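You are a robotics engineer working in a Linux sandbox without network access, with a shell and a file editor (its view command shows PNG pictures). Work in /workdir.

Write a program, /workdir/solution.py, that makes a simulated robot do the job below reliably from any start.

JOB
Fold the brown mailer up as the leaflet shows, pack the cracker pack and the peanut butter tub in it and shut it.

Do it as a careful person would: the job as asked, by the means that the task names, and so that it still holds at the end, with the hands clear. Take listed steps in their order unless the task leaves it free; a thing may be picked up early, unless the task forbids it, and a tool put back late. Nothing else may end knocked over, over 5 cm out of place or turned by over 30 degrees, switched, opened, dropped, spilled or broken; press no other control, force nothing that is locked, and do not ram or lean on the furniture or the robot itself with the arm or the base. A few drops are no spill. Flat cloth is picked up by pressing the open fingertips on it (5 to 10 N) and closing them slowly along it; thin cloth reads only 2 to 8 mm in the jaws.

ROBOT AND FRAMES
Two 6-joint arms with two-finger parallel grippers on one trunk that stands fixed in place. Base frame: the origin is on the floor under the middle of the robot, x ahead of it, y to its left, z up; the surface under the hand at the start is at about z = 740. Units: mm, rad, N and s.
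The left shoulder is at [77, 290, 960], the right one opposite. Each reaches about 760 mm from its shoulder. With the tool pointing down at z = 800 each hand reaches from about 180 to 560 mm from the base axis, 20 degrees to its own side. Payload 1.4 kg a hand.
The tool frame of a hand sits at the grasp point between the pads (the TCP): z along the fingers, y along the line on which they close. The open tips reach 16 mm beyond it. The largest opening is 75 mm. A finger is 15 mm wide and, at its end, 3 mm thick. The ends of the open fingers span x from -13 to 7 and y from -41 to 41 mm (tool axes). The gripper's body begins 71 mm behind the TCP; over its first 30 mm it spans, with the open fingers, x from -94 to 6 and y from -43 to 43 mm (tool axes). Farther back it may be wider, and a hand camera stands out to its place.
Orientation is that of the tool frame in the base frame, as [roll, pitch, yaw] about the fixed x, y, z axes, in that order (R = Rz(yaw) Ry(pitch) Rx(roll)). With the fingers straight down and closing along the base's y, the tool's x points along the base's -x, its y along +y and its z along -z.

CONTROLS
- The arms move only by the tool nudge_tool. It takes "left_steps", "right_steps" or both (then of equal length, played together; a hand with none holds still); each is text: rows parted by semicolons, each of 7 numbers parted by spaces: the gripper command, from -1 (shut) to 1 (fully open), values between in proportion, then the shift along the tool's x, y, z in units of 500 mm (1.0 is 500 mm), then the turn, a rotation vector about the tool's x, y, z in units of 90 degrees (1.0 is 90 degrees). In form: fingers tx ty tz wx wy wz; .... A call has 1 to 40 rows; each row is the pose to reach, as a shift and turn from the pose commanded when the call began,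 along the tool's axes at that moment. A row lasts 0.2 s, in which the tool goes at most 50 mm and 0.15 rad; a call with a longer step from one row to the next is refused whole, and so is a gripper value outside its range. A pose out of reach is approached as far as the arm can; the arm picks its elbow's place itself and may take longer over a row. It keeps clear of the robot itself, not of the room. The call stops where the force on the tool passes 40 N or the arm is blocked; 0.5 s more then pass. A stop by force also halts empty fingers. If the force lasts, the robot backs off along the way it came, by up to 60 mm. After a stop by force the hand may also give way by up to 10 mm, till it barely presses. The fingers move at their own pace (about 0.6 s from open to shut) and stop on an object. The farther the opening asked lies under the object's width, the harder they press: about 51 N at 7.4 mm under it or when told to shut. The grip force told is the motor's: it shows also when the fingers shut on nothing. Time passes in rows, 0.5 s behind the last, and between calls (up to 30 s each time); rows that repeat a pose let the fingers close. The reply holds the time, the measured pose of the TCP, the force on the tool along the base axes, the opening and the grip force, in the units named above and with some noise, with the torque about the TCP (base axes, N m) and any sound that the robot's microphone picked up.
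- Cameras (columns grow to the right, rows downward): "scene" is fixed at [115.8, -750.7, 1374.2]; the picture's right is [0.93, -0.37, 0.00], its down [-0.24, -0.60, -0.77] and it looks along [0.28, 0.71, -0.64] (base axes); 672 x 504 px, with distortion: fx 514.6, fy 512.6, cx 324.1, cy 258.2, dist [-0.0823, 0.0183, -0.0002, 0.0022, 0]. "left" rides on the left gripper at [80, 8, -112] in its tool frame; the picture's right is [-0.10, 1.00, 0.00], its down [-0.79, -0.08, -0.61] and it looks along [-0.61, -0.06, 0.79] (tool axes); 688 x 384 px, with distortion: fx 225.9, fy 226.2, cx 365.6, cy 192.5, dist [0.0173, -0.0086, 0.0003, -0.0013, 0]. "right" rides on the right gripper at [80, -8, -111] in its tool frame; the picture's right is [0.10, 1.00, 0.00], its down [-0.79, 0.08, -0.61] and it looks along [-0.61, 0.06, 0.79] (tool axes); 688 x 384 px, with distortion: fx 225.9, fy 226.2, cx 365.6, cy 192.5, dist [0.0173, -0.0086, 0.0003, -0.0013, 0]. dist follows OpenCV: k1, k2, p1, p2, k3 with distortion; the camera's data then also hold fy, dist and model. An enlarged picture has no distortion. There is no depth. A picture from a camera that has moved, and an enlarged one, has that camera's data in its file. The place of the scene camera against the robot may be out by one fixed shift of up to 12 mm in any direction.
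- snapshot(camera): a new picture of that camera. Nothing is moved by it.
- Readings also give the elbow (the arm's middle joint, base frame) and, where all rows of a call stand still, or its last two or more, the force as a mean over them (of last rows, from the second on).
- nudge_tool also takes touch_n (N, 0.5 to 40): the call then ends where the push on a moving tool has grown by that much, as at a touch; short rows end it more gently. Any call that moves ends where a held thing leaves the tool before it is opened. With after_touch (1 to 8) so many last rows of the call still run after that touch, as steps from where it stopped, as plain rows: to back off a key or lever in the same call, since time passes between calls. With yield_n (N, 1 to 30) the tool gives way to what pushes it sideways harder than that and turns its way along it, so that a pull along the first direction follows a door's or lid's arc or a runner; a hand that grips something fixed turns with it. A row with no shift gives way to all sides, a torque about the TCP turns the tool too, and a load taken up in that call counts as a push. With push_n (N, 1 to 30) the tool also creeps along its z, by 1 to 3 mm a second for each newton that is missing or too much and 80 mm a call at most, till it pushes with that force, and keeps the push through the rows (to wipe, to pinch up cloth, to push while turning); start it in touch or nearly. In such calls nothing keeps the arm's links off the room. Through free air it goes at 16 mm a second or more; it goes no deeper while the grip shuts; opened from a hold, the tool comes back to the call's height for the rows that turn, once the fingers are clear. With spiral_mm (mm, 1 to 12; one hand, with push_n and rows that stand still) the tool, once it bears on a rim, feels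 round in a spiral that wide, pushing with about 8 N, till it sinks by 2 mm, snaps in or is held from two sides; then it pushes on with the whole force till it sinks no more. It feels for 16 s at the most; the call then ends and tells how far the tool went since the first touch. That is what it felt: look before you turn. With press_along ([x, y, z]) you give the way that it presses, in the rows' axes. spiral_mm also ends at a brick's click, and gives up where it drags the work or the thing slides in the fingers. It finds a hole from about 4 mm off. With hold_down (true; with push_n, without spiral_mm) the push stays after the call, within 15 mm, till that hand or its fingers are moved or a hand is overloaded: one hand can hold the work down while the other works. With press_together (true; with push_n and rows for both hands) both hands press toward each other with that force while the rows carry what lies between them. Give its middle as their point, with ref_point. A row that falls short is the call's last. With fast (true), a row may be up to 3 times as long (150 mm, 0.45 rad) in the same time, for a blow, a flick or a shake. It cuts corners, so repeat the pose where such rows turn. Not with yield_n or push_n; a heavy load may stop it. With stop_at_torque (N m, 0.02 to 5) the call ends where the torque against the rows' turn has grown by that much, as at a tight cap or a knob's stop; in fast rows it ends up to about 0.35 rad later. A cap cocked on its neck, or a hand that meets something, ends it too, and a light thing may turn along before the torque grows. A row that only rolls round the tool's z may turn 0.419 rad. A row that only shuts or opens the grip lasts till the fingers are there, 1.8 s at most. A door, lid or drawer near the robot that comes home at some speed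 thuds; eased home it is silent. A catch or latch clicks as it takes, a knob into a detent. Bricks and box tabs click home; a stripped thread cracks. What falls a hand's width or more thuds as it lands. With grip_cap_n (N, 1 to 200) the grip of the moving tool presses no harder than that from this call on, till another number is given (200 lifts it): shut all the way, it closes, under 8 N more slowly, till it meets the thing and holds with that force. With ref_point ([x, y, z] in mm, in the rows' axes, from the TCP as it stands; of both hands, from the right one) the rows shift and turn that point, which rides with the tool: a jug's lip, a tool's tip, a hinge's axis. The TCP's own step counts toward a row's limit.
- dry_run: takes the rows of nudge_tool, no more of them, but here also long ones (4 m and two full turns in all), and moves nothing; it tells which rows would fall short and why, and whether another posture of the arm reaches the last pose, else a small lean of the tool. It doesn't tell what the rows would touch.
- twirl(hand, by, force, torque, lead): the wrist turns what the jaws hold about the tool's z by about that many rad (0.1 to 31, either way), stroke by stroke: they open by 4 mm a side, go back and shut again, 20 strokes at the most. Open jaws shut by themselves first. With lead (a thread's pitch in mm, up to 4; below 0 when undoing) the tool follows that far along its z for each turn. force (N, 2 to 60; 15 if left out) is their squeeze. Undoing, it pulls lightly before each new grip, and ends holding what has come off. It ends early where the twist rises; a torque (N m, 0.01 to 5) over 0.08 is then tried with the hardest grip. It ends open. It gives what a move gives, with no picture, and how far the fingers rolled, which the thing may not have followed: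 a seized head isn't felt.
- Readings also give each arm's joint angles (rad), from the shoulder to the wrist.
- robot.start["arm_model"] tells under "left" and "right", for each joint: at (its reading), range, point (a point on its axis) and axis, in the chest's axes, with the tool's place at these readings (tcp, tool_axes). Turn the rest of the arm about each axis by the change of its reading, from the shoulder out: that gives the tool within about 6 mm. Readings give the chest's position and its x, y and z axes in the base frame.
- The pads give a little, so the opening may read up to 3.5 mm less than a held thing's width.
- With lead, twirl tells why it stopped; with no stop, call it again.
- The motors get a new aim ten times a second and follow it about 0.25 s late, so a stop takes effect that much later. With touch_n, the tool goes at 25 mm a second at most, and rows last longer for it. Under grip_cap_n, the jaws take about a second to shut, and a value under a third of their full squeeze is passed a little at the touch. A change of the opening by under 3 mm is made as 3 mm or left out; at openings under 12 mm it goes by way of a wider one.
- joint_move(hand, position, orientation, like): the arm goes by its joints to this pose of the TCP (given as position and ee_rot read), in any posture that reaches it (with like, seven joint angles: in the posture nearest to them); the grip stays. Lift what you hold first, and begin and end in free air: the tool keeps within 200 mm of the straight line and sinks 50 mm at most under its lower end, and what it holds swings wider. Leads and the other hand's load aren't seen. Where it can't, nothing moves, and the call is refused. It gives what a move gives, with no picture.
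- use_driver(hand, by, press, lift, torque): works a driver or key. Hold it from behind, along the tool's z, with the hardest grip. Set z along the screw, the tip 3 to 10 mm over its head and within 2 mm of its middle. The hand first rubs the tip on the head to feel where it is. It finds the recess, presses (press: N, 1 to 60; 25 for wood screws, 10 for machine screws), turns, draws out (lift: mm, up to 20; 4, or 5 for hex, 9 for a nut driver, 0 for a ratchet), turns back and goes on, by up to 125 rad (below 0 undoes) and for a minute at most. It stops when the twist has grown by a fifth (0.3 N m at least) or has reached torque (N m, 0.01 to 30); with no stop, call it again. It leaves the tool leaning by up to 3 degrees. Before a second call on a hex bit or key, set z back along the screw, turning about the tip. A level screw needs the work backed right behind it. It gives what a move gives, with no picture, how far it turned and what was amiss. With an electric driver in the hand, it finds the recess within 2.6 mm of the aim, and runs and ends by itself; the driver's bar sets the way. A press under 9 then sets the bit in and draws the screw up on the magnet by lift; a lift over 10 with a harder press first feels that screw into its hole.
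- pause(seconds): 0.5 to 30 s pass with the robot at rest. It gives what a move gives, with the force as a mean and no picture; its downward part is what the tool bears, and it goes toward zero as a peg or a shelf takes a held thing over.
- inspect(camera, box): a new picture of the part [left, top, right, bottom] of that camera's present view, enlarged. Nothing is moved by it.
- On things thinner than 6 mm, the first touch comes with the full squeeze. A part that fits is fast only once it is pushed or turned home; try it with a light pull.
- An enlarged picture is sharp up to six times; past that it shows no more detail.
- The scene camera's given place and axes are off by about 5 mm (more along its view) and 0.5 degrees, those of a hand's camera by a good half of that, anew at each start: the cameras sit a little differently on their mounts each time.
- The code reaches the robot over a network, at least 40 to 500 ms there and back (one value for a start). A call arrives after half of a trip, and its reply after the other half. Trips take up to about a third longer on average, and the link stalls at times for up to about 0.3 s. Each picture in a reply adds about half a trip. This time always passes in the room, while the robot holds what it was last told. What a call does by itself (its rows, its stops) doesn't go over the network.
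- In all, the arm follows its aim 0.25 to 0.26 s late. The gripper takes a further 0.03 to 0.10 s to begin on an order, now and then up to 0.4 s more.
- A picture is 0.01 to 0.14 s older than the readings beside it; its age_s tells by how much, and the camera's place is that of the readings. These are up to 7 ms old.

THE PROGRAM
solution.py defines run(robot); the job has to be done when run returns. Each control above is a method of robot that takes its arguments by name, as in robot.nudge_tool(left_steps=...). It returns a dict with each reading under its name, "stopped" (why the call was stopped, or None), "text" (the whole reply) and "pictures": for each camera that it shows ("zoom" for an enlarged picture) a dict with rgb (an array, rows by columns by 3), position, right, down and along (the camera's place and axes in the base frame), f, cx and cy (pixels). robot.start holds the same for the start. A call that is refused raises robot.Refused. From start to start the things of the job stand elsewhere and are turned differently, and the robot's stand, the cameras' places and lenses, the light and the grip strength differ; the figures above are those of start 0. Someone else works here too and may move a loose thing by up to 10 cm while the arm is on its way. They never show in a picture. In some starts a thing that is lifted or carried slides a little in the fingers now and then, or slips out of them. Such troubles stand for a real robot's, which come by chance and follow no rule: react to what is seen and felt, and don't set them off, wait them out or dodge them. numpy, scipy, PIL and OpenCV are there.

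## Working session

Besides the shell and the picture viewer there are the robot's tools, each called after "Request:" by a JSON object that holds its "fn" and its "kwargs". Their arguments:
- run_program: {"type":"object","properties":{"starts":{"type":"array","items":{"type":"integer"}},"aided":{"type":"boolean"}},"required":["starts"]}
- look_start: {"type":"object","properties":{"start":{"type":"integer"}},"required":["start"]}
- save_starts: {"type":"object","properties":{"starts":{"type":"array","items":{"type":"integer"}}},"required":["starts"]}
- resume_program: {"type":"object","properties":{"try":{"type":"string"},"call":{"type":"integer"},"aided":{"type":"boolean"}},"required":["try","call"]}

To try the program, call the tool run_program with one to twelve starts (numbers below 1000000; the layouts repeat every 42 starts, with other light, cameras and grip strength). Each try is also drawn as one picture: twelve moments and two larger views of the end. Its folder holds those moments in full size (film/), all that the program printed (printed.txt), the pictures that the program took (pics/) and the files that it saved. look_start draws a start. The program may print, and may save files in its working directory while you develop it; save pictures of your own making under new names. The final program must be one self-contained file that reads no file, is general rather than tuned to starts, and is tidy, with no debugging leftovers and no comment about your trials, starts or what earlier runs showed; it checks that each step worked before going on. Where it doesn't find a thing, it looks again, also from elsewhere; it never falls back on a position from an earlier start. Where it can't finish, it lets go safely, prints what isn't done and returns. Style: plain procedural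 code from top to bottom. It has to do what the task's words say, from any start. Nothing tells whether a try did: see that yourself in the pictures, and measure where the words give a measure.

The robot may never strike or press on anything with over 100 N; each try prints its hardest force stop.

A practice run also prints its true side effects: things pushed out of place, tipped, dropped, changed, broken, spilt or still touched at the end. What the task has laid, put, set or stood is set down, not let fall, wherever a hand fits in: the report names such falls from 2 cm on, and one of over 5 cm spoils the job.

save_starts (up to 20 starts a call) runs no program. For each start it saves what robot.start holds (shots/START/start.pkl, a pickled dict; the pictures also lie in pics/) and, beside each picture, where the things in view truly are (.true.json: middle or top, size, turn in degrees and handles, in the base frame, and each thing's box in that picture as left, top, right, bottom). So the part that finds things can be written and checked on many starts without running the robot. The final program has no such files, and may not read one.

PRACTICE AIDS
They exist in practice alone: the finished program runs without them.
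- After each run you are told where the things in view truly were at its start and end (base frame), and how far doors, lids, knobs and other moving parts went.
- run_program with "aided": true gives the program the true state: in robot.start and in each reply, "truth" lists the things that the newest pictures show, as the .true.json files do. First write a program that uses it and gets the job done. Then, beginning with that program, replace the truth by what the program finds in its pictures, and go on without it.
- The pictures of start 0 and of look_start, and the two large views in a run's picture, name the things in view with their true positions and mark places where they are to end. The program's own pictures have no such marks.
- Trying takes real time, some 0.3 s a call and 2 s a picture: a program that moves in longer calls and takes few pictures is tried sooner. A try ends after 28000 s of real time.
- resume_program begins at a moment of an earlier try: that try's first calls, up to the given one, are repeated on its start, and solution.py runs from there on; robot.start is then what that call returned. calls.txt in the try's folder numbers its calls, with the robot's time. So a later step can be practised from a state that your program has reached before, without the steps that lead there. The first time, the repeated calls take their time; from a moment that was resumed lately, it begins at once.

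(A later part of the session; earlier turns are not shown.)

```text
start 429: the program ran to its end; ended at 893 s after 405 calls; force stops 0; side effects: none; picture: runs/114_start429/film.png
truly, at the start (base frame, mm): brown mailer middle [321.0, -8.0, 741.0], turned -66.0 degrees; cracker pack middle [422.0, -429.0, 749.0], turned 114.0 degrees; brown mailer inside top [324.0, -7.0, 743.0], turned -66.0 degrees; peanut butter tub middle [402.0, 274.0, 752.0], turned -84.0 degrees; brown mailer left outer wall middle [262.0, 122.0, 741.0], turned to 0.0 degrees (shut 90.0, open 0.0); brown mailer left back ear middle [356.0, 156.0, 741.0], turned to 0.0 degrees (shut 90.0, open 0.0); brown mailer left wall top middle [246.0, 156.0, 741.0], turned to 0.0 degrees (shut 90.0, open 0.0); brown mailer left inner wall middle [231.0, 190.0, 741.0], turned to 0.0 degrees (shut 90.0, open 0.0); brown mailer back wall middle [413.0, 33.0, 741.0], turned to -0.0 degrees (shut 90.0, open 0.0); brown mailer left front ear middle [174.0, 73.0, 741.0], turned to -0.0 degrees (shut 90.0, open 0.0); brown mailer left lid wing middle [454.0, 187.0, 741.0], turned to 0.0 degrees (shut 90.0, open 0.0); orange t-shirt middle [365.0, -728.0, 768.0], its own corners (two of the hem, then the upper outer ends) [[367.0, -684.0, 742.0], [355.0, -754.0, 741.0], [431.0, -705.0, 751.0], [395.0, -654.0, 741.0]], the middle of its top edge [399.0, -672.0, 754.0], 19% lying open; brown mailer front wall middle [229.0, -50.0, 741.0], turned to 0.0 degrees (shut 90.0, open 0.0); brown mailer lid middle [503.0, 74.0, 741.0], turned to 0.0 degrees (shut 90.0, open 0.0); brown mailer right back ear middle [467.0, -90.0, 741.0], turned to 0.0 degrees (shut 90.0, open 0.0); brown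 mailer right outer wall middle [380.0, -139.0, 741.0], turned to 0.0 degrees (shut 90.0, open 0.0)
truly, at the end (base frame, mm): brown mailer left wall top middle [384.0, 107.0, 810.0], turned to 91.1 degrees (shut 90.0, open 0.0); brown mailer right wall top middle [379.0, -103.0, 810.0], turned to 92.1 degrees (shut 90.0, open 0.0); brown mailer left outer wall middle [384.0, 110.0, 776.0], turned to 89.6 degrees (shut 90.0, open 0.0); brown mailer right outer wall middle [379.0, -107.0, 776.0], turned to 89.6 degrees (shut 90.0, open 0.0); brown mailer left lid wing middle [384.0, 99.0, 782.0], turned to 89.2 degrees (shut 90.0, open 0.0); brown mailer left inner wall middle [384.0, 103.0, 776.0], turned to 88.3 degrees (shut 90.0, open 0.0); brown mailer right inner wall middle [379.0, -100.0, 776.0], turned to 87.3 degrees (shut 90.0, open 0.0); brown mailer lid middle [382.0, 2.0, 808.0], turned to 90.9 degrees (shut 90.0, open 0.0); brown mailer front wall middle [315.0, 3.0, 776.0], turned to 89.2 degrees (shut 90.0, open 0.0); brown mailer tuck flap middle [318.0, 3.0, 775.0], turned to 88.7 degrees (shut 90.0, open 0.0); brown mailer back wall middle [447.0, 0.0, 776.0], turned to 91.1 degrees (shut 90.0, open 0.0); orange t-shirt middle [365.0, -728.0, 768.0], its own corners (two of the hem, then the upper outer ends) [[367.0, -684.0, 742.0], [355.0, -754.0, 741.0], [431.0, -705.0, 751.0], [395.0, -654.0, 741.0]], the middle of its top edge [399.0, -672.0, 754.0], 19% lying open
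truly, parts that move: brown mailer left outer wall turns from 90 (shut) to 0 (open) degrees: 0 at the start, 0 to 90.4 on the way, 89.6 at the end; brown mailer left back ear turns from 90 (shut) to 0 (open) degrees: 0 at the start, -0.1 to 140.1 on the way, 89.6 at the end; brown mailer left wall top turns from 90 (shut) to 0 (open) degrees: 0 at the start, 0 to 98.4 on the way, 91.1 at the end; brown mailer left inner wall turns from 90 (shut) to 0 (open) degrees: 0 at the start, -0.1 to 99.5 on the way, 88.3 at the end; brown mailer back wall turns from 90 (shut) to 0 (open) degrees: -0 at the start, -0.1 to 91.1 on the way, 91.1 at the end; brown mailer left front ear turns from 90 (shut) to 0 (open) degrees: -0 at the start, -40.9 to 164.3 on the way, 89.6 at the end; brown mailer left lid wing turns from 90 (shut) to 0 (open) degrees: 0 at the start, -0.2 to 162.7 on the way, 89.2 at the end; brown mailer front wall turns from 90 (shut) to 0 (open) degrees: 0 at the start, 0 to 148.3 on the way, 89.2 at the end
The mailer is folded, packed and shut.

start 430: the program ran to its end; ended at 901 s after 445 calls; force stops 0; side effects: none; picture: runs/114_start430/film.png
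truly, at the start (base frame, mm): brown mailer middle [309.0, -25.0, 741.0], turned -58.0 degrees; cracker pack middle [426.0, -326.0, 749.0], turned 179.0 degrees; brown mailer inside top [312.0, -23.0, 743.0], turned -58.0 degrees; peanut butter tub middle [395.0, 332.0, 752.0], turned -105.0 degrees; brown mailer left back ear middle [322.0, 142.0, 741.0], turned to 0.0 degrees (shut 90.0, open 0.0); brown mailer left outer wall middle [233.0, 97.0, 741.0], turned to 0.0 degrees (shut 90.0, open 0.0); brown mailer left wall top middle [213.0, 129.0, 741.0], turned to 0.0 degrees (shut 90.0, open 0.0); brown mailer left inner wall middle [194.0, 160.0, 741.0], turned to 0.0 degrees (shut 90.0, open 0.0); brown mailer left lid wing middle [415.0, 186.0, 741.0], turned to 0.0 degrees (shut 90.0, open 0.0); brown mailer back wall middle [395.0, 29.0, 741.0], turned to -0.0 degrees (shut 90.0, open 0.0); brown mailer left front ear middle [153.0, 37.0, 741.0], turned to -0.0 degrees (shut 90.0, open 0.0); brown mailer lid middle [479.0, 81.0, 741.0], turned to 0.0 degrees (shut 90.0, open 0.0); brown mailer right front ear middle [295.0, -192.0, 741.0], turned to -0.0 degrees (shut 90.0, open 0.0); brown mailer right outer wall middle [384.0, -146.0, 741.0], turned to 0.0 degrees (shut 90.0, open 0.0); brown mailer right wall top middle [404.0, -178.0, 741.0], turned to 0.0 degrees (shut 90.0, open 0.0); brown mailer front wall middle [223.0, -78.0, 741.0], turned to 0.0 degrees (shut 90.0, open 0.0)
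truly, at the end (base frame, mm): brown mailer right wall top middle [375.0, -99.0, 811.0], turned to 86.7 degrees (shut 90.0, open 0.0); brown mailer left wall top middle [373.0, 111.0, 811.0], turned to 87.5 degrees (shut 90.0, open 0.0); brown mailer right outer wall middle [375.0, -103.0, 776.0], turned to 89.6 degrees (shut 90.0, open 0.0); brown mailer left outer wall middle [372.0, 114.0, 776.0], turned to 89.6 degrees (shut 90.0, open 0.0); brown mailer right inner wall middle [375.0, -95.0, 777.0], turned to 92.7 degrees (shut 90.0, open 0.0); brown mailer left inner wall middle [373.0, 107.0, 777.0], turned to 91.9 degrees (shut 90.0, open 0.0); brown mailer left lid wing middle [373.0, 101.0, 782.0], turned to 94.1 degrees (shut 90.0, open 0.0); brown mailer lid middle [374.0, 6.0, 808.0], turned to 90.9 degrees (shut 90.0, open 0.0); brown mailer front wall middle [307.0, 5.0, 776.0], turned to 89.2 degrees (shut 90.0, open 0.0); brown mailer tuck flap middle [310.0, 5.0, 775.0], turned to 88.7 degrees (shut 90.0, open 0.0); brown mailer back wall middle [440.0, 7.0, 776.0], turned to 91.1 degrees (shut 90.0, open 0.0); orange t-shirt middle [315.0, -728.0, 768.0], its own corners (two of the hem, then the upper outer ends) [[317.0, -684.0, 742.0], [305.0, -754.0, 741.0], [381.0, -705.0, 751.0], [345.0, -654.0, 741.0]], the middle of its top edge [349.0, -672.0, 754.0], 19% lying open
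truly, parts that move: brown mailer left back ear turns from 90 (shut) to 0 (open) degrees: 0 at the start, 0 to 134.6 on the way, 89.6 at the end; brown mailer left outer wall turns from 90 (shut) to 0 (open) degrees: 0 at the start, 0 to 90.4 on the way, 89.6 at the end; brown mailer left wall top turns from 90 (shut) to 0 (open) degrees: 0 at the start, 0 to 98.6 on the way, 87.5 at the end; brown mailer left inner wall turns from 90 (shut) to 0 (open) degrees: 0 at the start, -0.1 to 110.6 on the way, 91.9 at the end; brown mailer left lid wing turns from 90 (shut) to 0 (open) degrees: 0 at the start, -0.5 to 165.4 on the way, 94.1 at the end; brown mailer back wall turns from 90 (shut) to 0 (open) degrees: -0 at the start, -0.1 to 91.1 on the way, 91.1 at the end; brown mailer left front ear turns from 90 (shut) to 0 (open) degrees: -0 at the start, -41.4 to 161.2 on the way, 89.6 at the end; brown mailer lid turns from 90 (shut) to 0 (open) degrees: 0 at the start, -30.8 to 90.9 on the way, 90.9 at the end
The mailer is folded, packed and shut.

start 431: the program ran to its end; ended at 934 s after 384 calls; force stops 0; side effects: none; picture: runs/114_start431/film.png
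truly, at the start (base frame, mm): brown mailer middle [426.0, 3.0, 741.0], turned -57.0 degrees; cracker pack middle [443.0, -452.0, 749.0], turned -103.0 degrees; brown mailer inside top [429.0, 6.0, 743.0], turned -57.0 degrees; peanut butter tub middle [451.0, 248.0, 752.0], turned -118.0 degrees; brown mailer front wall middle [341.0, -51.0, 741.0], turned to 0.0 degrees (shut 90.0, open 0.0); brown mailer right front ear middle [415.0, -164.0, 741.0], turned to -0.0 degrees (shut 90.0, open 0.0); brown mailer right outer wall middle [503.0, -117.0, 741.0], turned to 0.0 degrees (shut 90.0, open 0.0); brown mailer left inner wall middle [308.0, 187.0, 741.0], turned to 0.0 degrees (shut 90.0, open 0.0); brown mailer left front ear middle [269.0, 63.0, 741.0], turned to -0.0 degrees (shut 90.0, open 0.0); brown mailer right wall top middle [524.0, -149.0, 741.0], turned to 0.0 degrees (shut 90.0, open 0.0); brown mailer right inner wall middle [544.0, -180.0, 741.0], turned to 0.0 degrees (shut 90.0, open 0.0); brown mailer left wall top middle [328.0, 155.0, 741.0], turned to 0.0 degrees (shut 90.0, open 0.0); brown mailer left back ear middle [436.0, 171.0, 741.0], turned to 0.0 degrees (shut 90.0, open 0.0); brown mailer left outer wall middle [348.0, 124.0, 741.0], turned to 0.0 degrees (shut 90.0, open 0.0); brown mailer right back ear middle [583.0, -56.0, 741.0], turned to 0.0 degrees (shut 90.0, open 0.0); brown mailer back wall middle [511.0, 58.0, 741.0], turned to -0.0 degrees (shut 90.0, open 0.0)
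truly, at the end (base frame, mm): brown mailer left wall top middle [401.0, 114.0, 811.0], turned to 84.6 degrees (shut 90.0, open 0.0); brown mailer right wall top middle [388.0, -96.0, 810.0], turned to 90.7 degrees (shut 90.0, open 0.0); brown mailer left outer wall middle [401.0, 118.0, 776.0], turned to 89.6 degrees (shut 90.0, open 0.0); brown mailer left inner wall middle [401.0, 110.0, 777.0], turned to 94.8 degrees (shut 90.0, open 0.0); brown mailer left lid wing middle [401.0, 106.0, 782.0], turned to 89.2 degrees (shut 90.0, open 0.0); brown mailer right outer wall middle [388.0, -99.0, 776.0], turned to 89.6 degrees (shut 90.0, open 0.0); brown mailer right inner wall middle [388.0, -92.0, 776.0], turned to 88.7 degrees (shut 90.0, open 0.0); brown mailer right lid wing middle [388.0, -88.0, 782.0], turned to 89.5 degrees (shut 90.0, open 0.0); brown mailer lid middle [395.0, 9.0, 808.0], turned to 90.9 degrees (shut 90.0, open 0.0); brown mailer front wall middle [328.0, 14.0, 776.0], turned to 89.2 degrees (shut 90.0, open 0.0); brown mailer tuck flap middle [331.0, 13.0, 775.0], turned to 88.7 degrees (shut 90.0, open 0.0); brown mailer back wall middle [460.0, 5.0, 776.0], turned to 91.1 degrees (shut 90.0, open 0.0)
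truly, parts that move: brown mailer front wall turns from 90 (shut) to 0 (open) degrees: 0 at the start, 0 to 149.4 on the way, 89.2 at the end; brown mailer right front ear turns from 90 (shut) to 0 (open) degrees: -0 at the start, -41.6 to 165.6 on the way, 89.6 at the end; brown mailer right outer wall turns from 90 (shut) to 0 (open) degrees: 0 at the start, 0 to 90.4 on the way, 89.6 at the end; brown mailer left inner wall turns from 90 (shut) to 0 (open) degrees: 0 at the start, -0.1 to 110.8 on the way, 94.8 at the end; brown mailer left front ear turns from 90 (shut) to 0 (open) degrees: -0 at the start, -41.6 to 161.4 on the way, 89.6 at the end; brown mailer right wall top turns from 90 (shut) to 0 (open) degrees: 0 at the start, 0 to 98.5 on the way, 90.7 at the end; brown mailer right inner wall turns from 90 (shut) to 0 (open) degrees: 0 at the start, -0.1 to 99.1 on the way, 88.7 at the end; brown mailer left wall top turns from 90 (shut) to 0 (open) degrees: 0 at the start, 0 to 98.6 on the way, 84.6 at the end
The mailer is folded, packed and shut.

start 432: the program ran to its end; ended at 856 s after 378 calls; force stops 0; side effects: none; picture: runs/114_start432/film.png
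truly, at the start (base frame, mm): brown mailer middle [365.0, -39.0, 741.0], turned -123.0 degrees; cracker pack middle [425.0, -411.0, 749.0], turned 67.0 degrees; brown mailer inside top [369.0, -41.0, 743.0], turned -123.0 degrees; peanut butter tub middle [357.0, 249.0, 752.0], turned -66.0 degrees; brown mailer front wall middle [281.0, 16.0, 741.0], turned to 0.0 degrees (shut 90.0, open 0.0); brown mailer right back ear middle [375.0, -206.0, 741.0], turned to 0.0 degrees (shut 90.0, open 0.0); brown mailer right outer wall middle [287.0, -159.0, 741.0], turned to 0.0 degrees (shut 90.0, open 0.0); brown mailer right wall top middle [266.0, -190.0, 741.0], turned to 0.0 degrees (shut 90.0, open 0.0); brown mailer left front ear middle [356.0, 129.0, 741.0], turned to -0.0 degrees (shut 90.0, open 0.0); brown mailer right inner wall middle [246.0, -221.0, 741.0], turned to 0.0 degrees (shut 90.0, open 0.0); brown mailer back wall middle [450.0, -94.0, 741.0], turned to -0.0 degrees (shut 90.0, open 0.0); brown mailer right lid wing middle [467.0, -252.0, 741.0], turned to 0.0 degrees (shut 90.0, open 0.0); brown mailer right front ear middle [208.0, -97.0, 741.0], turned to -0.0 degrees (shut 90.0, open 0.0); brown mailer left outer wall middle [444.0, 81.0, 741.0], turned to 0.0 degrees (shut 90.0, open 0.0); brown mailer lid middle [533.0, -149.0, 741.0], turned to 0.0 degrees (shut 90.0, open 0.0); brown mailer left wall top middle [464.0, 113.0, 741.0], turned to 0.0 degrees (shut 90.0, open 0.0)
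truly, at the end (base frame, mm): brown mailer middle [368.0, -16.0, 741.0], turned -90.0 degrees; brown mailer right wall top middle [368.0, -122.0, 810.0], turned to 91.8 degrees (shut 90.0, open 0.0); brown mailer left wall top middle [368.0, 89.0, 810.0], turned to 91.2 degrees (shut 90.0, open 0.0); brown mailer right outer wall middle [368.0, -125.0, 776.0], turned to 89.6 degrees (shut 90.0, open 0.0); brown mailer right inner wall middle [368.0, -118.0, 776.0], turned to 87.6 degrees (shut 90.0, open 0.0); brown mailer left outer wall middle [368.0, 92.0, 776.0], turned to 89.6 degrees (shut 90.0, open 0.0); brown mailer left lid wing middle [368.0, 81.0, 782.0], turned to 89.2 degrees (shut 90.0, open 0.0); brown mailer left inner wall middle [368.0, 85.0, 776.0], turned to 88.2 degrees (shut 90.0, open 0.0); brown mailer lid middle [368.0, -16.0, 808.0], turned to 90.9 degrees (shut 90.0, open 0.0); brown mailer front wall middle [301.0, -17.0, 776.0], turned to 89.2 degrees (shut 90.0, open 0.0); brown mailer tuck flap middle [304.0, -17.0, 775.0], turned to 88.7 degrees (shut 90.0, open 0.0); brown mailer back wall middle [434.0, -16.0, 776.0], turned to 91.1 degrees (shut 90.0, open 0.0)
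truly, parts that move: brown mailer front wall turns from 90 (shut) to 0 (open) degrees: 0 at the start, 0 to 154.1 on the way, 89.2 at the end; brown mailer right back ear turns from 90 (shut) to 0 (open) degrees: 0 at the start, -0.1 to 147.7 on the way, 89.6 at the end; brown mailer right outer wall turns from 90 (shut) to 0 (open) degrees: 0 at the start, -0.4 to 90.4 on the way, 89.6 at the end; brown mailer right wall top turns from 90 (shut) to 0 (open) degrees: 0 at the start, 0 to 98.9 on the way, 91.8 at the end; brown mailer left front ear turns from 90 (shut) to 0 (open) degrees: -0 at the start, -50.6 to 163.4 on the way, 89.6 at the end; brown mailer right inner wall turns from 90 (shut) to 0 (open) degrees: 0 at the start, 0 to 109 on the way, 87.6 at the end; brown mailer back wall turns from 90 (shut) to 0 (open) degrees: -0 at the start, -0.1 to 91.1 on the way, 91.1 at the end; brown mailer right lid wing turns from 90 (shut) to 0 (open) degrees: 0 at the start, 0 to 163.8 on the way, 94.1 at the end
The mailer is folded, packed and shut.

start 435: the program ran to its end; ended at 957 s after 409 calls; force stops 1, the hardest at 40 N; side effects: none; picture: runs/114_start435/film.png
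truly, at the start (base frame, mm): brown mailer middle [282.0, 111.0, 741.0], turned -89.0 degrees; cracker pack middle [382.0, -316.0, 749.0], turned -173.0 degrees; brown mailer inside top [286.0, 111.0, 743.0], turned -89.0 degrees; peanut butter tub middle [363.0, 412.0, 752.0], turned -65.0 degrees; brown mailer right outer wall middle [285.0, -32.0, 741.0], turned to 0.0 degrees (shut 90.0, open 0.0); brown mailer right wall top middle [286.0, -70.0, 741.0], turned to 0.0 degrees (shut 90.0, open 0.0); brown mailer left back ear middle [379.0, 248.0, 741.0], turned to 0.0 degrees (shut 90.0, open 0.0); brown mailer right inner wall middle [286.0, -107.0, 741.0], turned to 0.0 degrees (shut 90.0, open 0.0); brown mailer left wall top middle [278.0, 292.0, 741.0], turned to 0.0 degrees (shut 90.0, open 0.0); brown mailer right front ear middle [185.0, -26.0, 741.0], turned to -0.0 degrees (shut 90.0, open 0.0); brown mailer left inner wall middle [277.0, 329.0, 741.0], turned to 0.0 degrees (shut 90.0, open 0.0); brown mailer left outer wall middle [279.0, 254.0, 741.0], turned to 0.0 degrees (shut 90.0, open 0.0); brown mailer right back ear middle [384.0, -22.0, 741.0], turned to 0.0 degrees (shut 90.0, open 0.0); brown mailer left lid wing middle [481.0, 238.0, 741.0], turned to 0.0 degrees (shut 90.0, open 0.0); brown mailer front wall middle [181.0, 109.0, 741.0], turned to 0.0 degrees (shut 90.0, open 0.0); brown mailer left front ear middle [179.0, 244.0, 741.0], turned to -0.0 degrees (shut 90.0, open 0.0)
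truly, at the end (base frame, mm): brown mailer left wall top middle [354.0, 111.0, 811.0], turned to 88.2 degrees (shut 90.0, open 0.0); brown mailer right wall top middle [359.0, -100.0, 810.0], turned to 90.4 degrees (shut 90.0, open 0.0); brown mailer left outer wall middle [354.0, 114.0, 776.0], turned to 89.6 degrees (shut 90.0, open 0.0); brown mailer right outer wall middle [359.0, -103.0, 776.0], turned to 89.6 degrees (shut 90.0, open 0.0); brown mailer left lid wing middle [355.0, 103.0, 782.0], turned to 89.2 degrees (shut 90.0, open 0.0); brown mailer left inner wall middle [354.0, 107.0, 777.0], turned to 91.2 degrees (shut 90.0, open 0.0); brown mailer right lid wing middle [359.0, -92.0, 782.0], turned to 89.2 degrees (shut 90.0, open 0.0); brown mailer right inner wall middle [359.0, -96.0, 776.0], turned to 89.0 degrees (shut 90.0, open 0.0); orange t-shirt middle [315.0, -628.0, 768.0], its own corners (two of the hem, then the upper outer ends) [[317.0, -584.0, 742.0], [305.0, -654.0, 741.0], [381.0, -605.0, 751.0], [345.0, -554.0, 741.0]], the middle of its top edge [349.0, -572.0, 754.0], 19% lying open; brown mailer lid middle [357.0, 6.0, 808.0], turned to 90.9 degrees (shut 90.0, open 0.0); brown mailer front wall middle [290.0, 4.0, 776.0], turned to 89.2 degrees (shut 90.0, open 0.0); brown mailer tuck flap middle [293.0, 4.0, 775.0], turned to 88.7 degrees (shut 90.0, open 0.0); brown mailer back wall middle [422.0, 7.0, 776.0], turned to 91.1 degrees (shut 90.0, open 0.0)
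truly, parts that move: brown mailer right outer wall turns from 90 (shut) to 0 (open) degrees: 0 at the start, 0 to 90.4 on the way, 89.6 at the end; brown mailer right wall top turns from 90 (shut) to 0 (open) degrees: 0 at the start, 0 to 99.9 on the way, 90.4 at the end; brown mailer left back ear turns from 90 (shut) to 0 (open) degrees: 0 at the start, 0 to 126.1 on the way, 89.6 at the end; brown mailer right inner wall turns from 90 (shut) to 0 (open) degrees: 0 at the start, -0.1 to 107.8 on the way, 89 at the end; brown mailer left wall top turns from 90 (shut) to 0 (open) degrees: 0 at the start, 0 to 98.5 on the way, 88.2 at the end; brown mailer right front ear turns from 90 (shut) to 0 (open) degrees: -0 at the start, -42.1 to 164.3 on the way, 89.6 at the end; brown mailer left inner wall turns from 90 (shut) to 0 (open) degrees: 0 at the start, -0.1 to 110.7 on the way, 91.2 at the end; brown mailer left outer wall turns from 90 (shut) to 0 (open) degrees: 0 at the start, 0 to 90.4 on the way, 89.6 at the end
The mailer is folded, packed and shut.

start 440: the program ran to its end; ended at 824 s after 409 calls; force stops 0; side effects: none; picture: runs/114_start440/film.png
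truly, at the start (base frame, mm): brown mailer middle [342.0, 27.0, 741.0], turned -78.0 degrees; cracker pack middle [420.0, -458.0, 749.0], turned 109.0 degrees; brown mailer inside top [346.0, 28.0, 743.0], turned -78.0 degrees; peanut butter tub middle [423.0, 290.0, 752.0], turned -93.0 degrees; brown mailer left outer wall middle [313.0, 167.0, 741.0], turned to 0.0 degrees (shut 90.0, open 0.0); brown mailer left wall top middle [306.0, 204.0, 741.0], turned to 0.0 degrees (shut 90.0, open 0.0); brown mailer left front ear middle [217.0, 139.0, 741.0], turned to -0.0 degrees (shut 90.0, open 0.0); brown mailer left back ear middle [413.0, 180.0, 741.0], turned to 0.0 degrees (shut 90.0, open 0.0); brown mailer left inner wall middle [298.0, 241.0, 741.0], turned to 0.0 degrees (shut 90.0, open 0.0); brown mailer front wall middle [244.0, 7.0, 741.0], turned to 0.0 degrees (shut 90.0, open 0.0); brown mailer back wall middle [441.0, 48.0, 741.0], turned to -0.0 degrees (shut 90.0, open 0.0); brown mailer right front ear middle [272.0, -125.0, 741.0], turned to -0.0 degrees (shut 90.0, open 0.0); brown mailer right wall top middle [379.0, -150.0, 741.0], turned to 0.0 degrees (shut 90.0, open 0.0); brown mailer right outer wall middle [371.0, -113.0, 741.0], turned to 0.0 degrees (shut 90.0, open 0.0); brown mailer right inner wall middle [386.0, -186.0, 741.0], turned to 0.0 degrees (shut 90.0, open 0.0); brown mailer left lid wing middle [515.0, 189.0, 741.0], turned to 0.0 degrees (shut 90.0, open 0.0)
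truly, at the end (base frame, mm): brown mailer right wall top middle [391.0, -108.0, 811.0], turned to 87.3 degrees (shut 90.0, open 0.0); brown mailer left wall top middle [392.0, 103.0, 811.0], turned to 89.2 degrees (shut 90.0, open 0.0); brown mailer right outer wall middle [390.0, -111.0, 776.0], turned to 89.6 degrees (shut 90.0, open 0.0); brown mailer left outer wall middle [392.0, 106.0, 776.0], turned to 89.6 degrees (shut 90.0, open 0.0); brown mailer right inner wall middle [391.0, -104.0, 777.0], turned to 92.1 degrees (shut 90.0, open 0.0); brown mailer left lid wing middle [392.0, 95.0, 782.0], turned to 89.2 degrees (shut 90.0, open 0.0); brown mailer left inner wall middle [392.0, 99.0, 777.0], turned to 90.2 degrees (shut 90.0, open 0.0); brown mailer lid middle [392.0, -2.0, 808.0], turned to 90.9 degrees (shut 90.0, open 0.0); brown mailer front wall middle [324.0, -2.0, 776.0], turned to 89.2 degrees (shut 90.0, open 0.0); brown mailer tuck flap middle [327.0, -2.0, 775.0], turned to 88.7 degrees (shut 90.0, open 0.0); brown mailer back wall middle [457.0, -3.0, 776.0], turned to 91.1 degrees (shut 90.0, open 0.0)
truly, parts that move: brown mailer left outer wall turns from 90 (shut) to 0 (open) degrees: 0 at the start, 0 to 90.4 on the way, 89.6 at the end; brown mailer left wall top turns from 90 (shut) to 0 (open) degrees: 0 at the start, 0 to 98.5 on the way, 89.2 at the end; brown mailer left front ear turns from 90 (shut) to 0 (open) degrees: -0 at the start, -41.5 to 162.1 on the way, 89.6 at the end; brown mailer left back ear turns from 90 (shut) to 0 (open) degrees: 0 at the start, 0 to 153.5 on the way, 89.6 at the end; brown mailer left inner wall turns from 90 (shut) to 0 (open) degrees: 0 at the start, -0.1 to 99.7 on the way, 90.2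 at the end; brown mailer front wall turns from 90 (shut) to 0 (open) degrees: 0 at the start, 0 to 149.5 on the way, 89.2 at the end; brown mailer back wall turns from 90 (shut) to 0 (open) degrees: -0 at the start, -0 to 91.1 on the way, 91.1 at the end; brown mailer right front ear turns from 90 (shut) to 0 (open) degrees: -0 at the start, -41.5 to 162.9 on the way, 89.6 at the end
The mailer is folded, packed and shut.

start 442: the program ran to its end; ended at 770 s after 381 calls; force stops 0; side effects: none; picture: runs/114_start442/film.png
truly, at the start (base frame, mm): brown mailer middle [406.0, 96.0, 741.0], turned -76.0 degrees; cracker pack middle [515.0, -301.0, 749.0], turned 33.0 degrees; brown mailer inside top [410.0, 97.0, 743.0], turned -76.0 degrees; peanut butter tub middle [499.0, 359.0, 752.0], turned -101.0 degrees; brown mailer right front ear middle [344.0, -60.0, 741.0], turned to -0.0 degrees (shut 90.0, open 0.0); brown mailer front wall middle [309.0, 70.0, 741.0], turned to 0.0 degrees (shut 90.0, open 0.0); brown mailer right outer wall middle [442.0, -43.0, 741.0], turned to 0.0 degrees (shut 90.0, open 0.0); brown mailer right wall top middle [452.0, -80.0, 741.0], turned to 0.0 degrees (shut 90.0, open 0.0); brown mailer right inner wall middle [461.0, -116.0, 741.0], turned to 0.0 degrees (shut 90.0, open 0.0); brown mailer left inner wall middle [352.0, 307.0, 741.0], turned to 0.0 degrees (shut 90.0, open 0.0); brown mailer left wall top middle [361.0, 271.0, 741.0], turned to 0.0 degrees (shut 90.0, open 0.0); brown mailer right back ear middle [537.0, -10.0, 741.0], turned to 0.0 degrees (shut 90.0, open 0.0); brown mailer left front ear middle [276.0, 201.0, 741.0], turned to -0.0 degrees (shut 90.0, open 0.0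); brown mailer left outer wall middle [371.0, 234.0, 741.0], turned to 0.0 degrees (shut 90.0, open 0.0); brown mailer back wall middle [504.0, 121.0, 741.0], turned to -0.0 degrees (shut 90.0, open 0.0); brown mailer left back ear middle [469.0, 251.0, 741.0], turned to 0.0 degrees (shut 90.0, open 0.0)
truly, at the end (base frame, mm): brown mailer left wall top middle [385.0, 120.0, 810.0], turned to 91.1 degrees (shut 90.0, open 0.0); brown mailer left outer wall middle [384.0, 123.0, 776.0], turned to 89.6 degrees (shut 90.0, open 0.0); brown mailer right wall top middle [386.0, -91.0, 811.0], turned to 84.7 degrees (shut 90.0, open 0.0); brown mailer left lid wing middle [385.0, 112.0, 782.0], turned to 89.2 degrees (shut 90.0, open 0.0); brown mailer left inner wall middle [385.0, 116.0, 776.0], turned to 88.3 degrees (shut 90.0, open 0.0); brown mailer right outer wall middle [386.0, -94.0, 776.0], turned to 89.6 degrees (shut 90.0, open 0.0); brown mailer right inner wall middle [386.0, -87.0, 777.0], turned to 94.6 degrees (shut 90.0, open 0.0); brown mailer lid middle [386.0, 15.0, 808.0], turned to 90.9 degrees (shut 90.0, open 0.0); brown mailer front wall middle [318.0, 14.0, 776.0], turned to 89.2 degrees (shut 90.0, open 0.0); brown mailer tuck flap middle [321.0, 14.0, 775.0], turned to 88.7 degrees (shut 90.0, open 0.0); brown mailer back wall middle [451.0, 15.0, 776.0], turned to 91.1 degrees (shut 90.0, open 0.0); orange t-shirt middle [415.0, -678.0, 768.0], its own corners (two of the hem, then the upper outer ends) [[417.0, -634.0, 742.0], [405.0, -704.0, 741.0], [481.0, -655.0, 751.0], [445.0, -604.0, 741.0]], the middle of its top edge [449.0, -622.0, 754.0], 19% lying open
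truly, parts that move: brown mailer right front ear turns from 90 (shut) to 0 (open) degrees: -0 at the start, -41.6 to 167.7 on the way, 89.6 at the end; brown mailer front wall turns from 90 (shut) to 0 (open) degrees: 0 at the start, 0 to 149 on the way, 89.2 at the end; brown mailer right outer wall turns from 90 (shut) to 0 (open) degrees: 0 at the start, 0 to 90.4 on the way, 89.6 at the end; brown mailer right wall top turns from 90 (shut) to 0 (open) degrees: 0 at the start, 0 to 98.1 on the way, 84.7 at the end; brown mailer right inner wall turns from 90 (shut) to 0 (open) degrees: 0 at the start, -0.1 to 111.3 on the way, 94.6 at the end; brown mailer left inner wall turns from 90 (shut) to 0 (open) degrees: 0 at the start, -0.1 to 106.2 on the way, 88.3 at the end; brown mailer left wall top turns from 90 (shut) to 0 (open) degrees: 0 at the start, 0 to 98.6 on the way, 91.1 at the end; brown mailer right back ear turns from 90 (shut) to 0 (open) degrees: 0 at the start, 0 to 163.9 on the way, 89.6 at the end
The mailer is folded, packed and shut.

start 444: the program ran to its end; ended at 855 s after 418 calls; force stops 1, the hardest at 40 N; side effects: none; picture: runs/114_start444/film.png
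truly, at the start (base frame, mm): brown mailer middle [290.0, 126.0, 741.0], turned -78.0 degrees; cracker pack middle [301.0, -310.0, 749.0], turned -162.0 degrees; brown mailer inside top [294.0, 127.0, 743.0], turned -78.0 degrees; peanut butter tub middle [405.0, 385.0, 752.0], turned -81.0 degrees; brown mailer left back ear middle [361.0, 279.0, 741.0], turned to 0.0 degrees (shut 90.0, open 0.0); brown mailer left outer wall middle [261.0, 267.0, 741.0], turned to 0.0 degrees (shut 90.0, open 0.0); brown mailer left lid wing middle [463.0, 287.0, 741.0], turned to 0.0 degrees (shut 90.0, open 0.0); brown mailer left wall top middle [254.0, 304.0, 741.0], turned to 0.0 degrees (shut 90.0, open 0.0); brown mailer back wall middle [389.0, 147.0, 741.0], turned to -0.0 degrees (shut 90.0, open 0.0); brown mailer left inner wall middle [246.0, 340.0, 741.0], turned to 0.0 degrees (shut 90.0, open 0.0); brown mailer lid middle [486.0, 166.0, 741.0], turned to 0.0 degrees (shut 90.0, open 0.0); brown mailer left front ear middle [165.0, 239.0, 741.0], turned to -0.0 degrees (shut 90.0, open 0.0); orange t-shirt middle [315.0, -678.0, 768.0], its own corners (two of the hem, then the upper outer ends) [[317.0, -634.0, 742.0], [305.0, -704.0, 741.0], [381.0, -655.0, 751.0], [345.0, -604.0, 741.0]], the middle of its top edge [349.0, -622.0, 754.0], 19% lying open; brown mailer front wall middle [191.0, 106.0, 741.0], turned to 0.0 degrees (shut 90.0, open 0.0); brown mailer tuck flap middle [580.0, 186.0, 741.0], turned to -0.0 degrees (shut 90.0, open 0.0); brown mailer right back ear middle [414.0, 14.0, 741.0], turned to 0.0 degrees (shut 90.0, open 0.0)
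truly, at the end (base frame, mm): brown mailer middle [371.0, 5.0, 741.0], turned -90.0 degrees; brown mailer right wall top middle [370.0, -100.0, 811.0], turned to 86.3 degrees (shut 90.0, open 0.0); brown mailer right outer wall middle [370.0, -103.0, 776.0], turned to 89.6 degrees (shut 90.0, open 0.0); brown mailer left wall top middle [372.0, 110.0, 810.0], turned to 90.9 degrees (shut 90.0, open 0.0); brown mailer right inner wall middle [370.0, -96.0, 777.0], turned to 93.1 degrees (shut 90.0, open 0.0); brown mailer left outer wall middle [372.0, 114.0, 776.0], turned to 89.6 degrees (shut 90.0, open 0.0); brown mailer left inner wall middle [372.0, 106.0, 776.0], turned to 88.5 degrees (shut 90.0, open 0.0); brown mailer left lid wing middle [372.0, 102.0, 782.0], turned to 89.7 degrees (shut 90.0, open 0.0); brown mailer lid middle [371.0, 5.0, 808.0], turned to 90.9 degrees (shut 90.0, open 0.0); brown mailer front wall middle [304.0, 5.0, 776.0], turned to 89.2 degrees (shut 90.0, open 0.0); brown mailer tuck flap middle [307.0, 5.0, 775.0], turned to 88.7 degrees (shut 90.0, open 0.0); brown mailer back wall middle [437.0, 5.0, 776.0], turned to 91.1 degrees (shut 90.0, open 0.0); orange t-shirt middle [315.0, -678.0, 768.0], its own corners (two of the hem, then the upper outer ends) [[317.0, -634.0, 742.0], [305.0, -704.0, 741.0], [381.0, -655.0, 751.0], [345.0, -604.0, 741.0]], the middle of its top edge [349.0, -622.0, 754.0], 19% lying open
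truly, parts that move: brown mailer left back ear turns from 90 (shut) to 0 (open) degrees: 0 at the start, 0 to 125.6 on the way, 89.6 at the end; brown mailer left outer wall turns from 90 (shut) to 0 (open) degrees: 0 at the start, 0 to 90.4 on the way, 89.6 at the end; brown mailer left lid wing turns from 90 (shut) to 0 (open) degrees: 0 at the start, 0 to 163.3 on the way, 89.7 at the end; brown mailer left wall top turns from 90 (shut) to 0 (open) degrees: 0 at the start, 0 to 98.4 on the way, 90.9 at the end; brown mailer back wall turns from 90 (shut) to 0 (open) degrees: -0 at the start, -0 to 91.1 on the way, 91.1 at the end; brown mailer left inner wall turns from 90 (shut) to 0 (open) degrees: 0 at the start, -0.1 to 100.4 on the way, 88.5 at the end; brown mailer lid turns from 90 (shut) to 0 (open) degrees: 0 at the start, -32.7 to 90.9 on the way, 90.9 at the end; brown mailer left front ear turns from 90 (shut) to 0 (open) degrees: -0 at the start, -40.8 to 166.2 on the way, 89.6 at the end
The mailer is folded, packed and shut.

start 449: the program ran to its end; ended at 842 s after 420 calls; force stops 1, the hardest at 40 N; side effects: none; picture: runs/114_start449/film.png
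truly, at the start (base frame, mm): brown mailer middle [287.0, 38.0, 741.0], turned -74.0 degrees; cracker pack middle [386.0, -364.0, 749.0], turned 153.0 degrees; brown mailer inside top [291.0, 39.0, 743.0], turned -74.0 degrees; peanut butter tub middle [428.0, 372.0, 752.0], turned -103.0 degrees; brown mailer right outer wall middle [326.0, -100.0, 741.0], turned to 0.0 degrees (shut 90.0, open 0.0); brown mailer right wall top middle [336.0, -136.0, 741.0], turned to 0.0 degrees (shut 90.0, open 0.0); brown mailer right inner wall middle [347.0, -172.0, 741.0], turned to 0.0 degrees (shut 90.0, open 0.0); brown mailer right front ear middle [228.0, -119.0, 741.0], turned to -0.0 degrees (shut 90.0, open 0.0); brown mailer right back ear middle [420.0, -65.0, 741.0], turned to 0.0 degrees (shut 90.0, open 0.0); brown mailer front wall middle [190.0, 10.0, 741.0], turned to 0.0 degrees (shut 90.0, open 0.0); brown mailer back wall middle [385.0, 65.0, 741.0], turned to -0.0 degrees (shut 90.0, open 0.0); brown mailer right lid wing middle [515.0, -26.0, 741.0], turned to 0.0 degrees (shut 90.0, open 0.0); brown mailer lid middle [480.0, 92.0, 741.0], turned to 0.0 degrees (shut 90.0, open 0.0); brown mailer left inner wall middle [228.0, 248.0, 741.0], turned to 0.0 degrees (shut 90.0, open 0.0); brown mailer left outer wall middle [248.0, 175.0, 741.0], turned to 0.0 degrees (shut 90.0, open 0.0); brown mailer left front ear middle [154.0, 141.0, 741.0], turned to -0.0 degrees (shut 90.0, open 0.0)
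truly, at the end (base frame, mm): brown mailer left wall top middle [367.0, 109.0, 810.0], turned to 92.0 degrees (shut 90.0, open 0.0); brown mailer right wall top middle [366.0, -101.0, 811.0], turned to 88.6 degrees (shut 90.0, open 0.0); brown mailer left outer wall middle [367.0, 112.0, 776.0], turned to 89.6 degrees (shut 90.0, open 0.0); brown mailer right outer wall middle [366.0, -105.0, 776.0], turned to 89.6 degrees (shut 90.0, open 0.0); brown mailer left lid wing middle [367.0, 101.0, 782.0], turned to 89.2 degrees (shut 90.0, open 0.0); brown mailer left inner wall middle [367.0, 105.0, 776.0], turned to 87.4 degrees (shut 90.0, open 0.0); brown mailer right inner wall middle [366.0, -98.0, 777.0], turned to 90.8 degrees (shut 90.0, open 0.0); brown mailer lid middle [367.0, 4.0, 808.0], turned to 90.9 degrees (shut 90.0, open 0.0); brown mailer front wall middle [299.0, 4.0, 776.0], turned to 89.2 degrees (shut 90.0, open 0.0); brown mailer tuck flap middle [302.0, 4.0, 775.0], turned to 88.7 degrees (shut 90.0, open 0.0); orange t-shirt middle [315.0, -678.0, 768.0], its own corners (two of the hem, then the upper outer ends) [[317.0, -634.0, 742.0], [305.0, -704.0, 741.0], [381.0, -655.0, 751.0], [345.0, -604.0, 741.0]], the middle of its top edge [349.0, -622.0, 754.0], 19% lying open; brown mailer back wall middle [432.0, 3.0, 776.0], turned to 91.1 degrees (shut 90.0, open 0.0)
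truly, parts that move: brown mailer right outer wall turns from 90 (shut) to 0 (open) degrees: 0 at the start, 0 to 90.4 on the way, 89.6 at the end; brown mailer right wall top turns from 90 (shut) to 0 (open) degrees: 0 at the start, 0 to 98.5 on the way, 88.6 at the end; brown mailer right inner wall turns from 90 (shut) to 0 (open) degrees: 0 at the start, -0.1 to 109.8 on the way, 90.8 at the end; brown mailer right front ear turns from 90 (shut) to 0 (open) degrees: -0 at the start, -42.1 to 165.3 on the way, 89.6 at the end; brown mailer right back ear turns from 90 (shut) to 0 (open) degrees: 0 at the start, 0 to 135.9 on the way, 89.6 at the end; brown mailer front wall turns from 90 (shut) to 0 (open) degrees: 0 at the start, 0 to 151.5 on the way, 89.2 at the end; brown mailer back wall turns from 90 (shut) to 0 (open) degrees: -0 at the start, -0.1 to 91.1 on the way, 91.1 at the end; brown mailer right lid wing turns from 90 (shut) to 0 (open) degrees: 0 at the start, -0.5 to 161.2 on the way, 89.2 at the end
The mailer is folded, packed and shut.
```

```bash
cd /workdir && python3 - <<'E'
import glob, cv2, numpy as np
cells=[]
for s in (421,422,424,429,430,431,432,435,440,442,444,449):
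    L=sorted(glob.glob(f'runs/114_start{s}/pics/*_left.png'))
    R=sorted(glob.glob(f'runs/114_start{s}/pics/*_right.png'))
    a=cv2.imread(R[-2])[0:240,110:430]; b=cv2.imread(L[-1])[0:240,320:640]
    im=np.hstack([a,b]); cv2.putText(im,str(s),(5,22),0,0.8,(0,255,255),2); cells.append(im)
cv2.imwrite('/tmp/final_c.png',np.vstack([np.hstack(cells[i:i+2]) for i in range(0,12,2)]))
E
cmp solution.py runs/114_start421/solution.py && cmp solution.py runs/113_start30/solution.py && echo same; grep -n -i "start [0-9]\|trial\|debug\|TODO\|run [0-9]" solution.py | head
```

```text
same
749:        trials = [{**state['folds'], name: angle} for angle in np.arange(low, high + 1, 3.0)]
750:        state['folds'] = max(trials, key=lambda folds: evidence(views, poses, folds, without(pending)))
```

View /tmp/final_c.png

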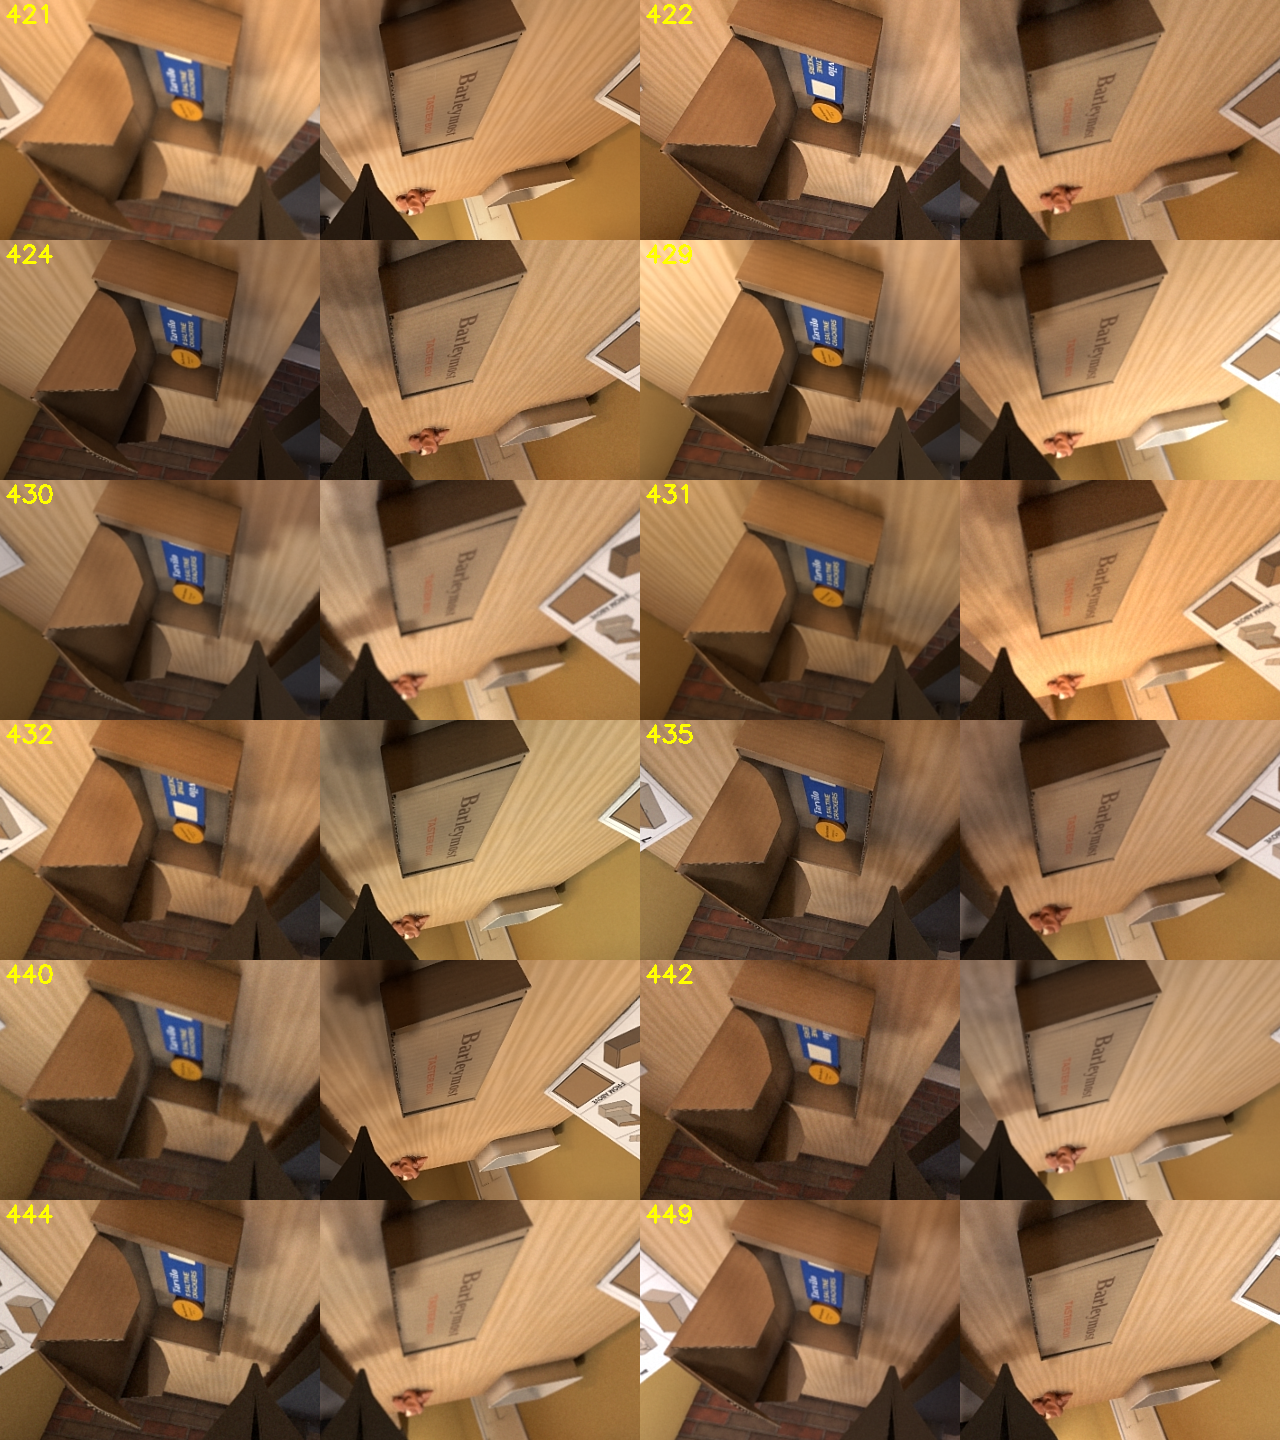

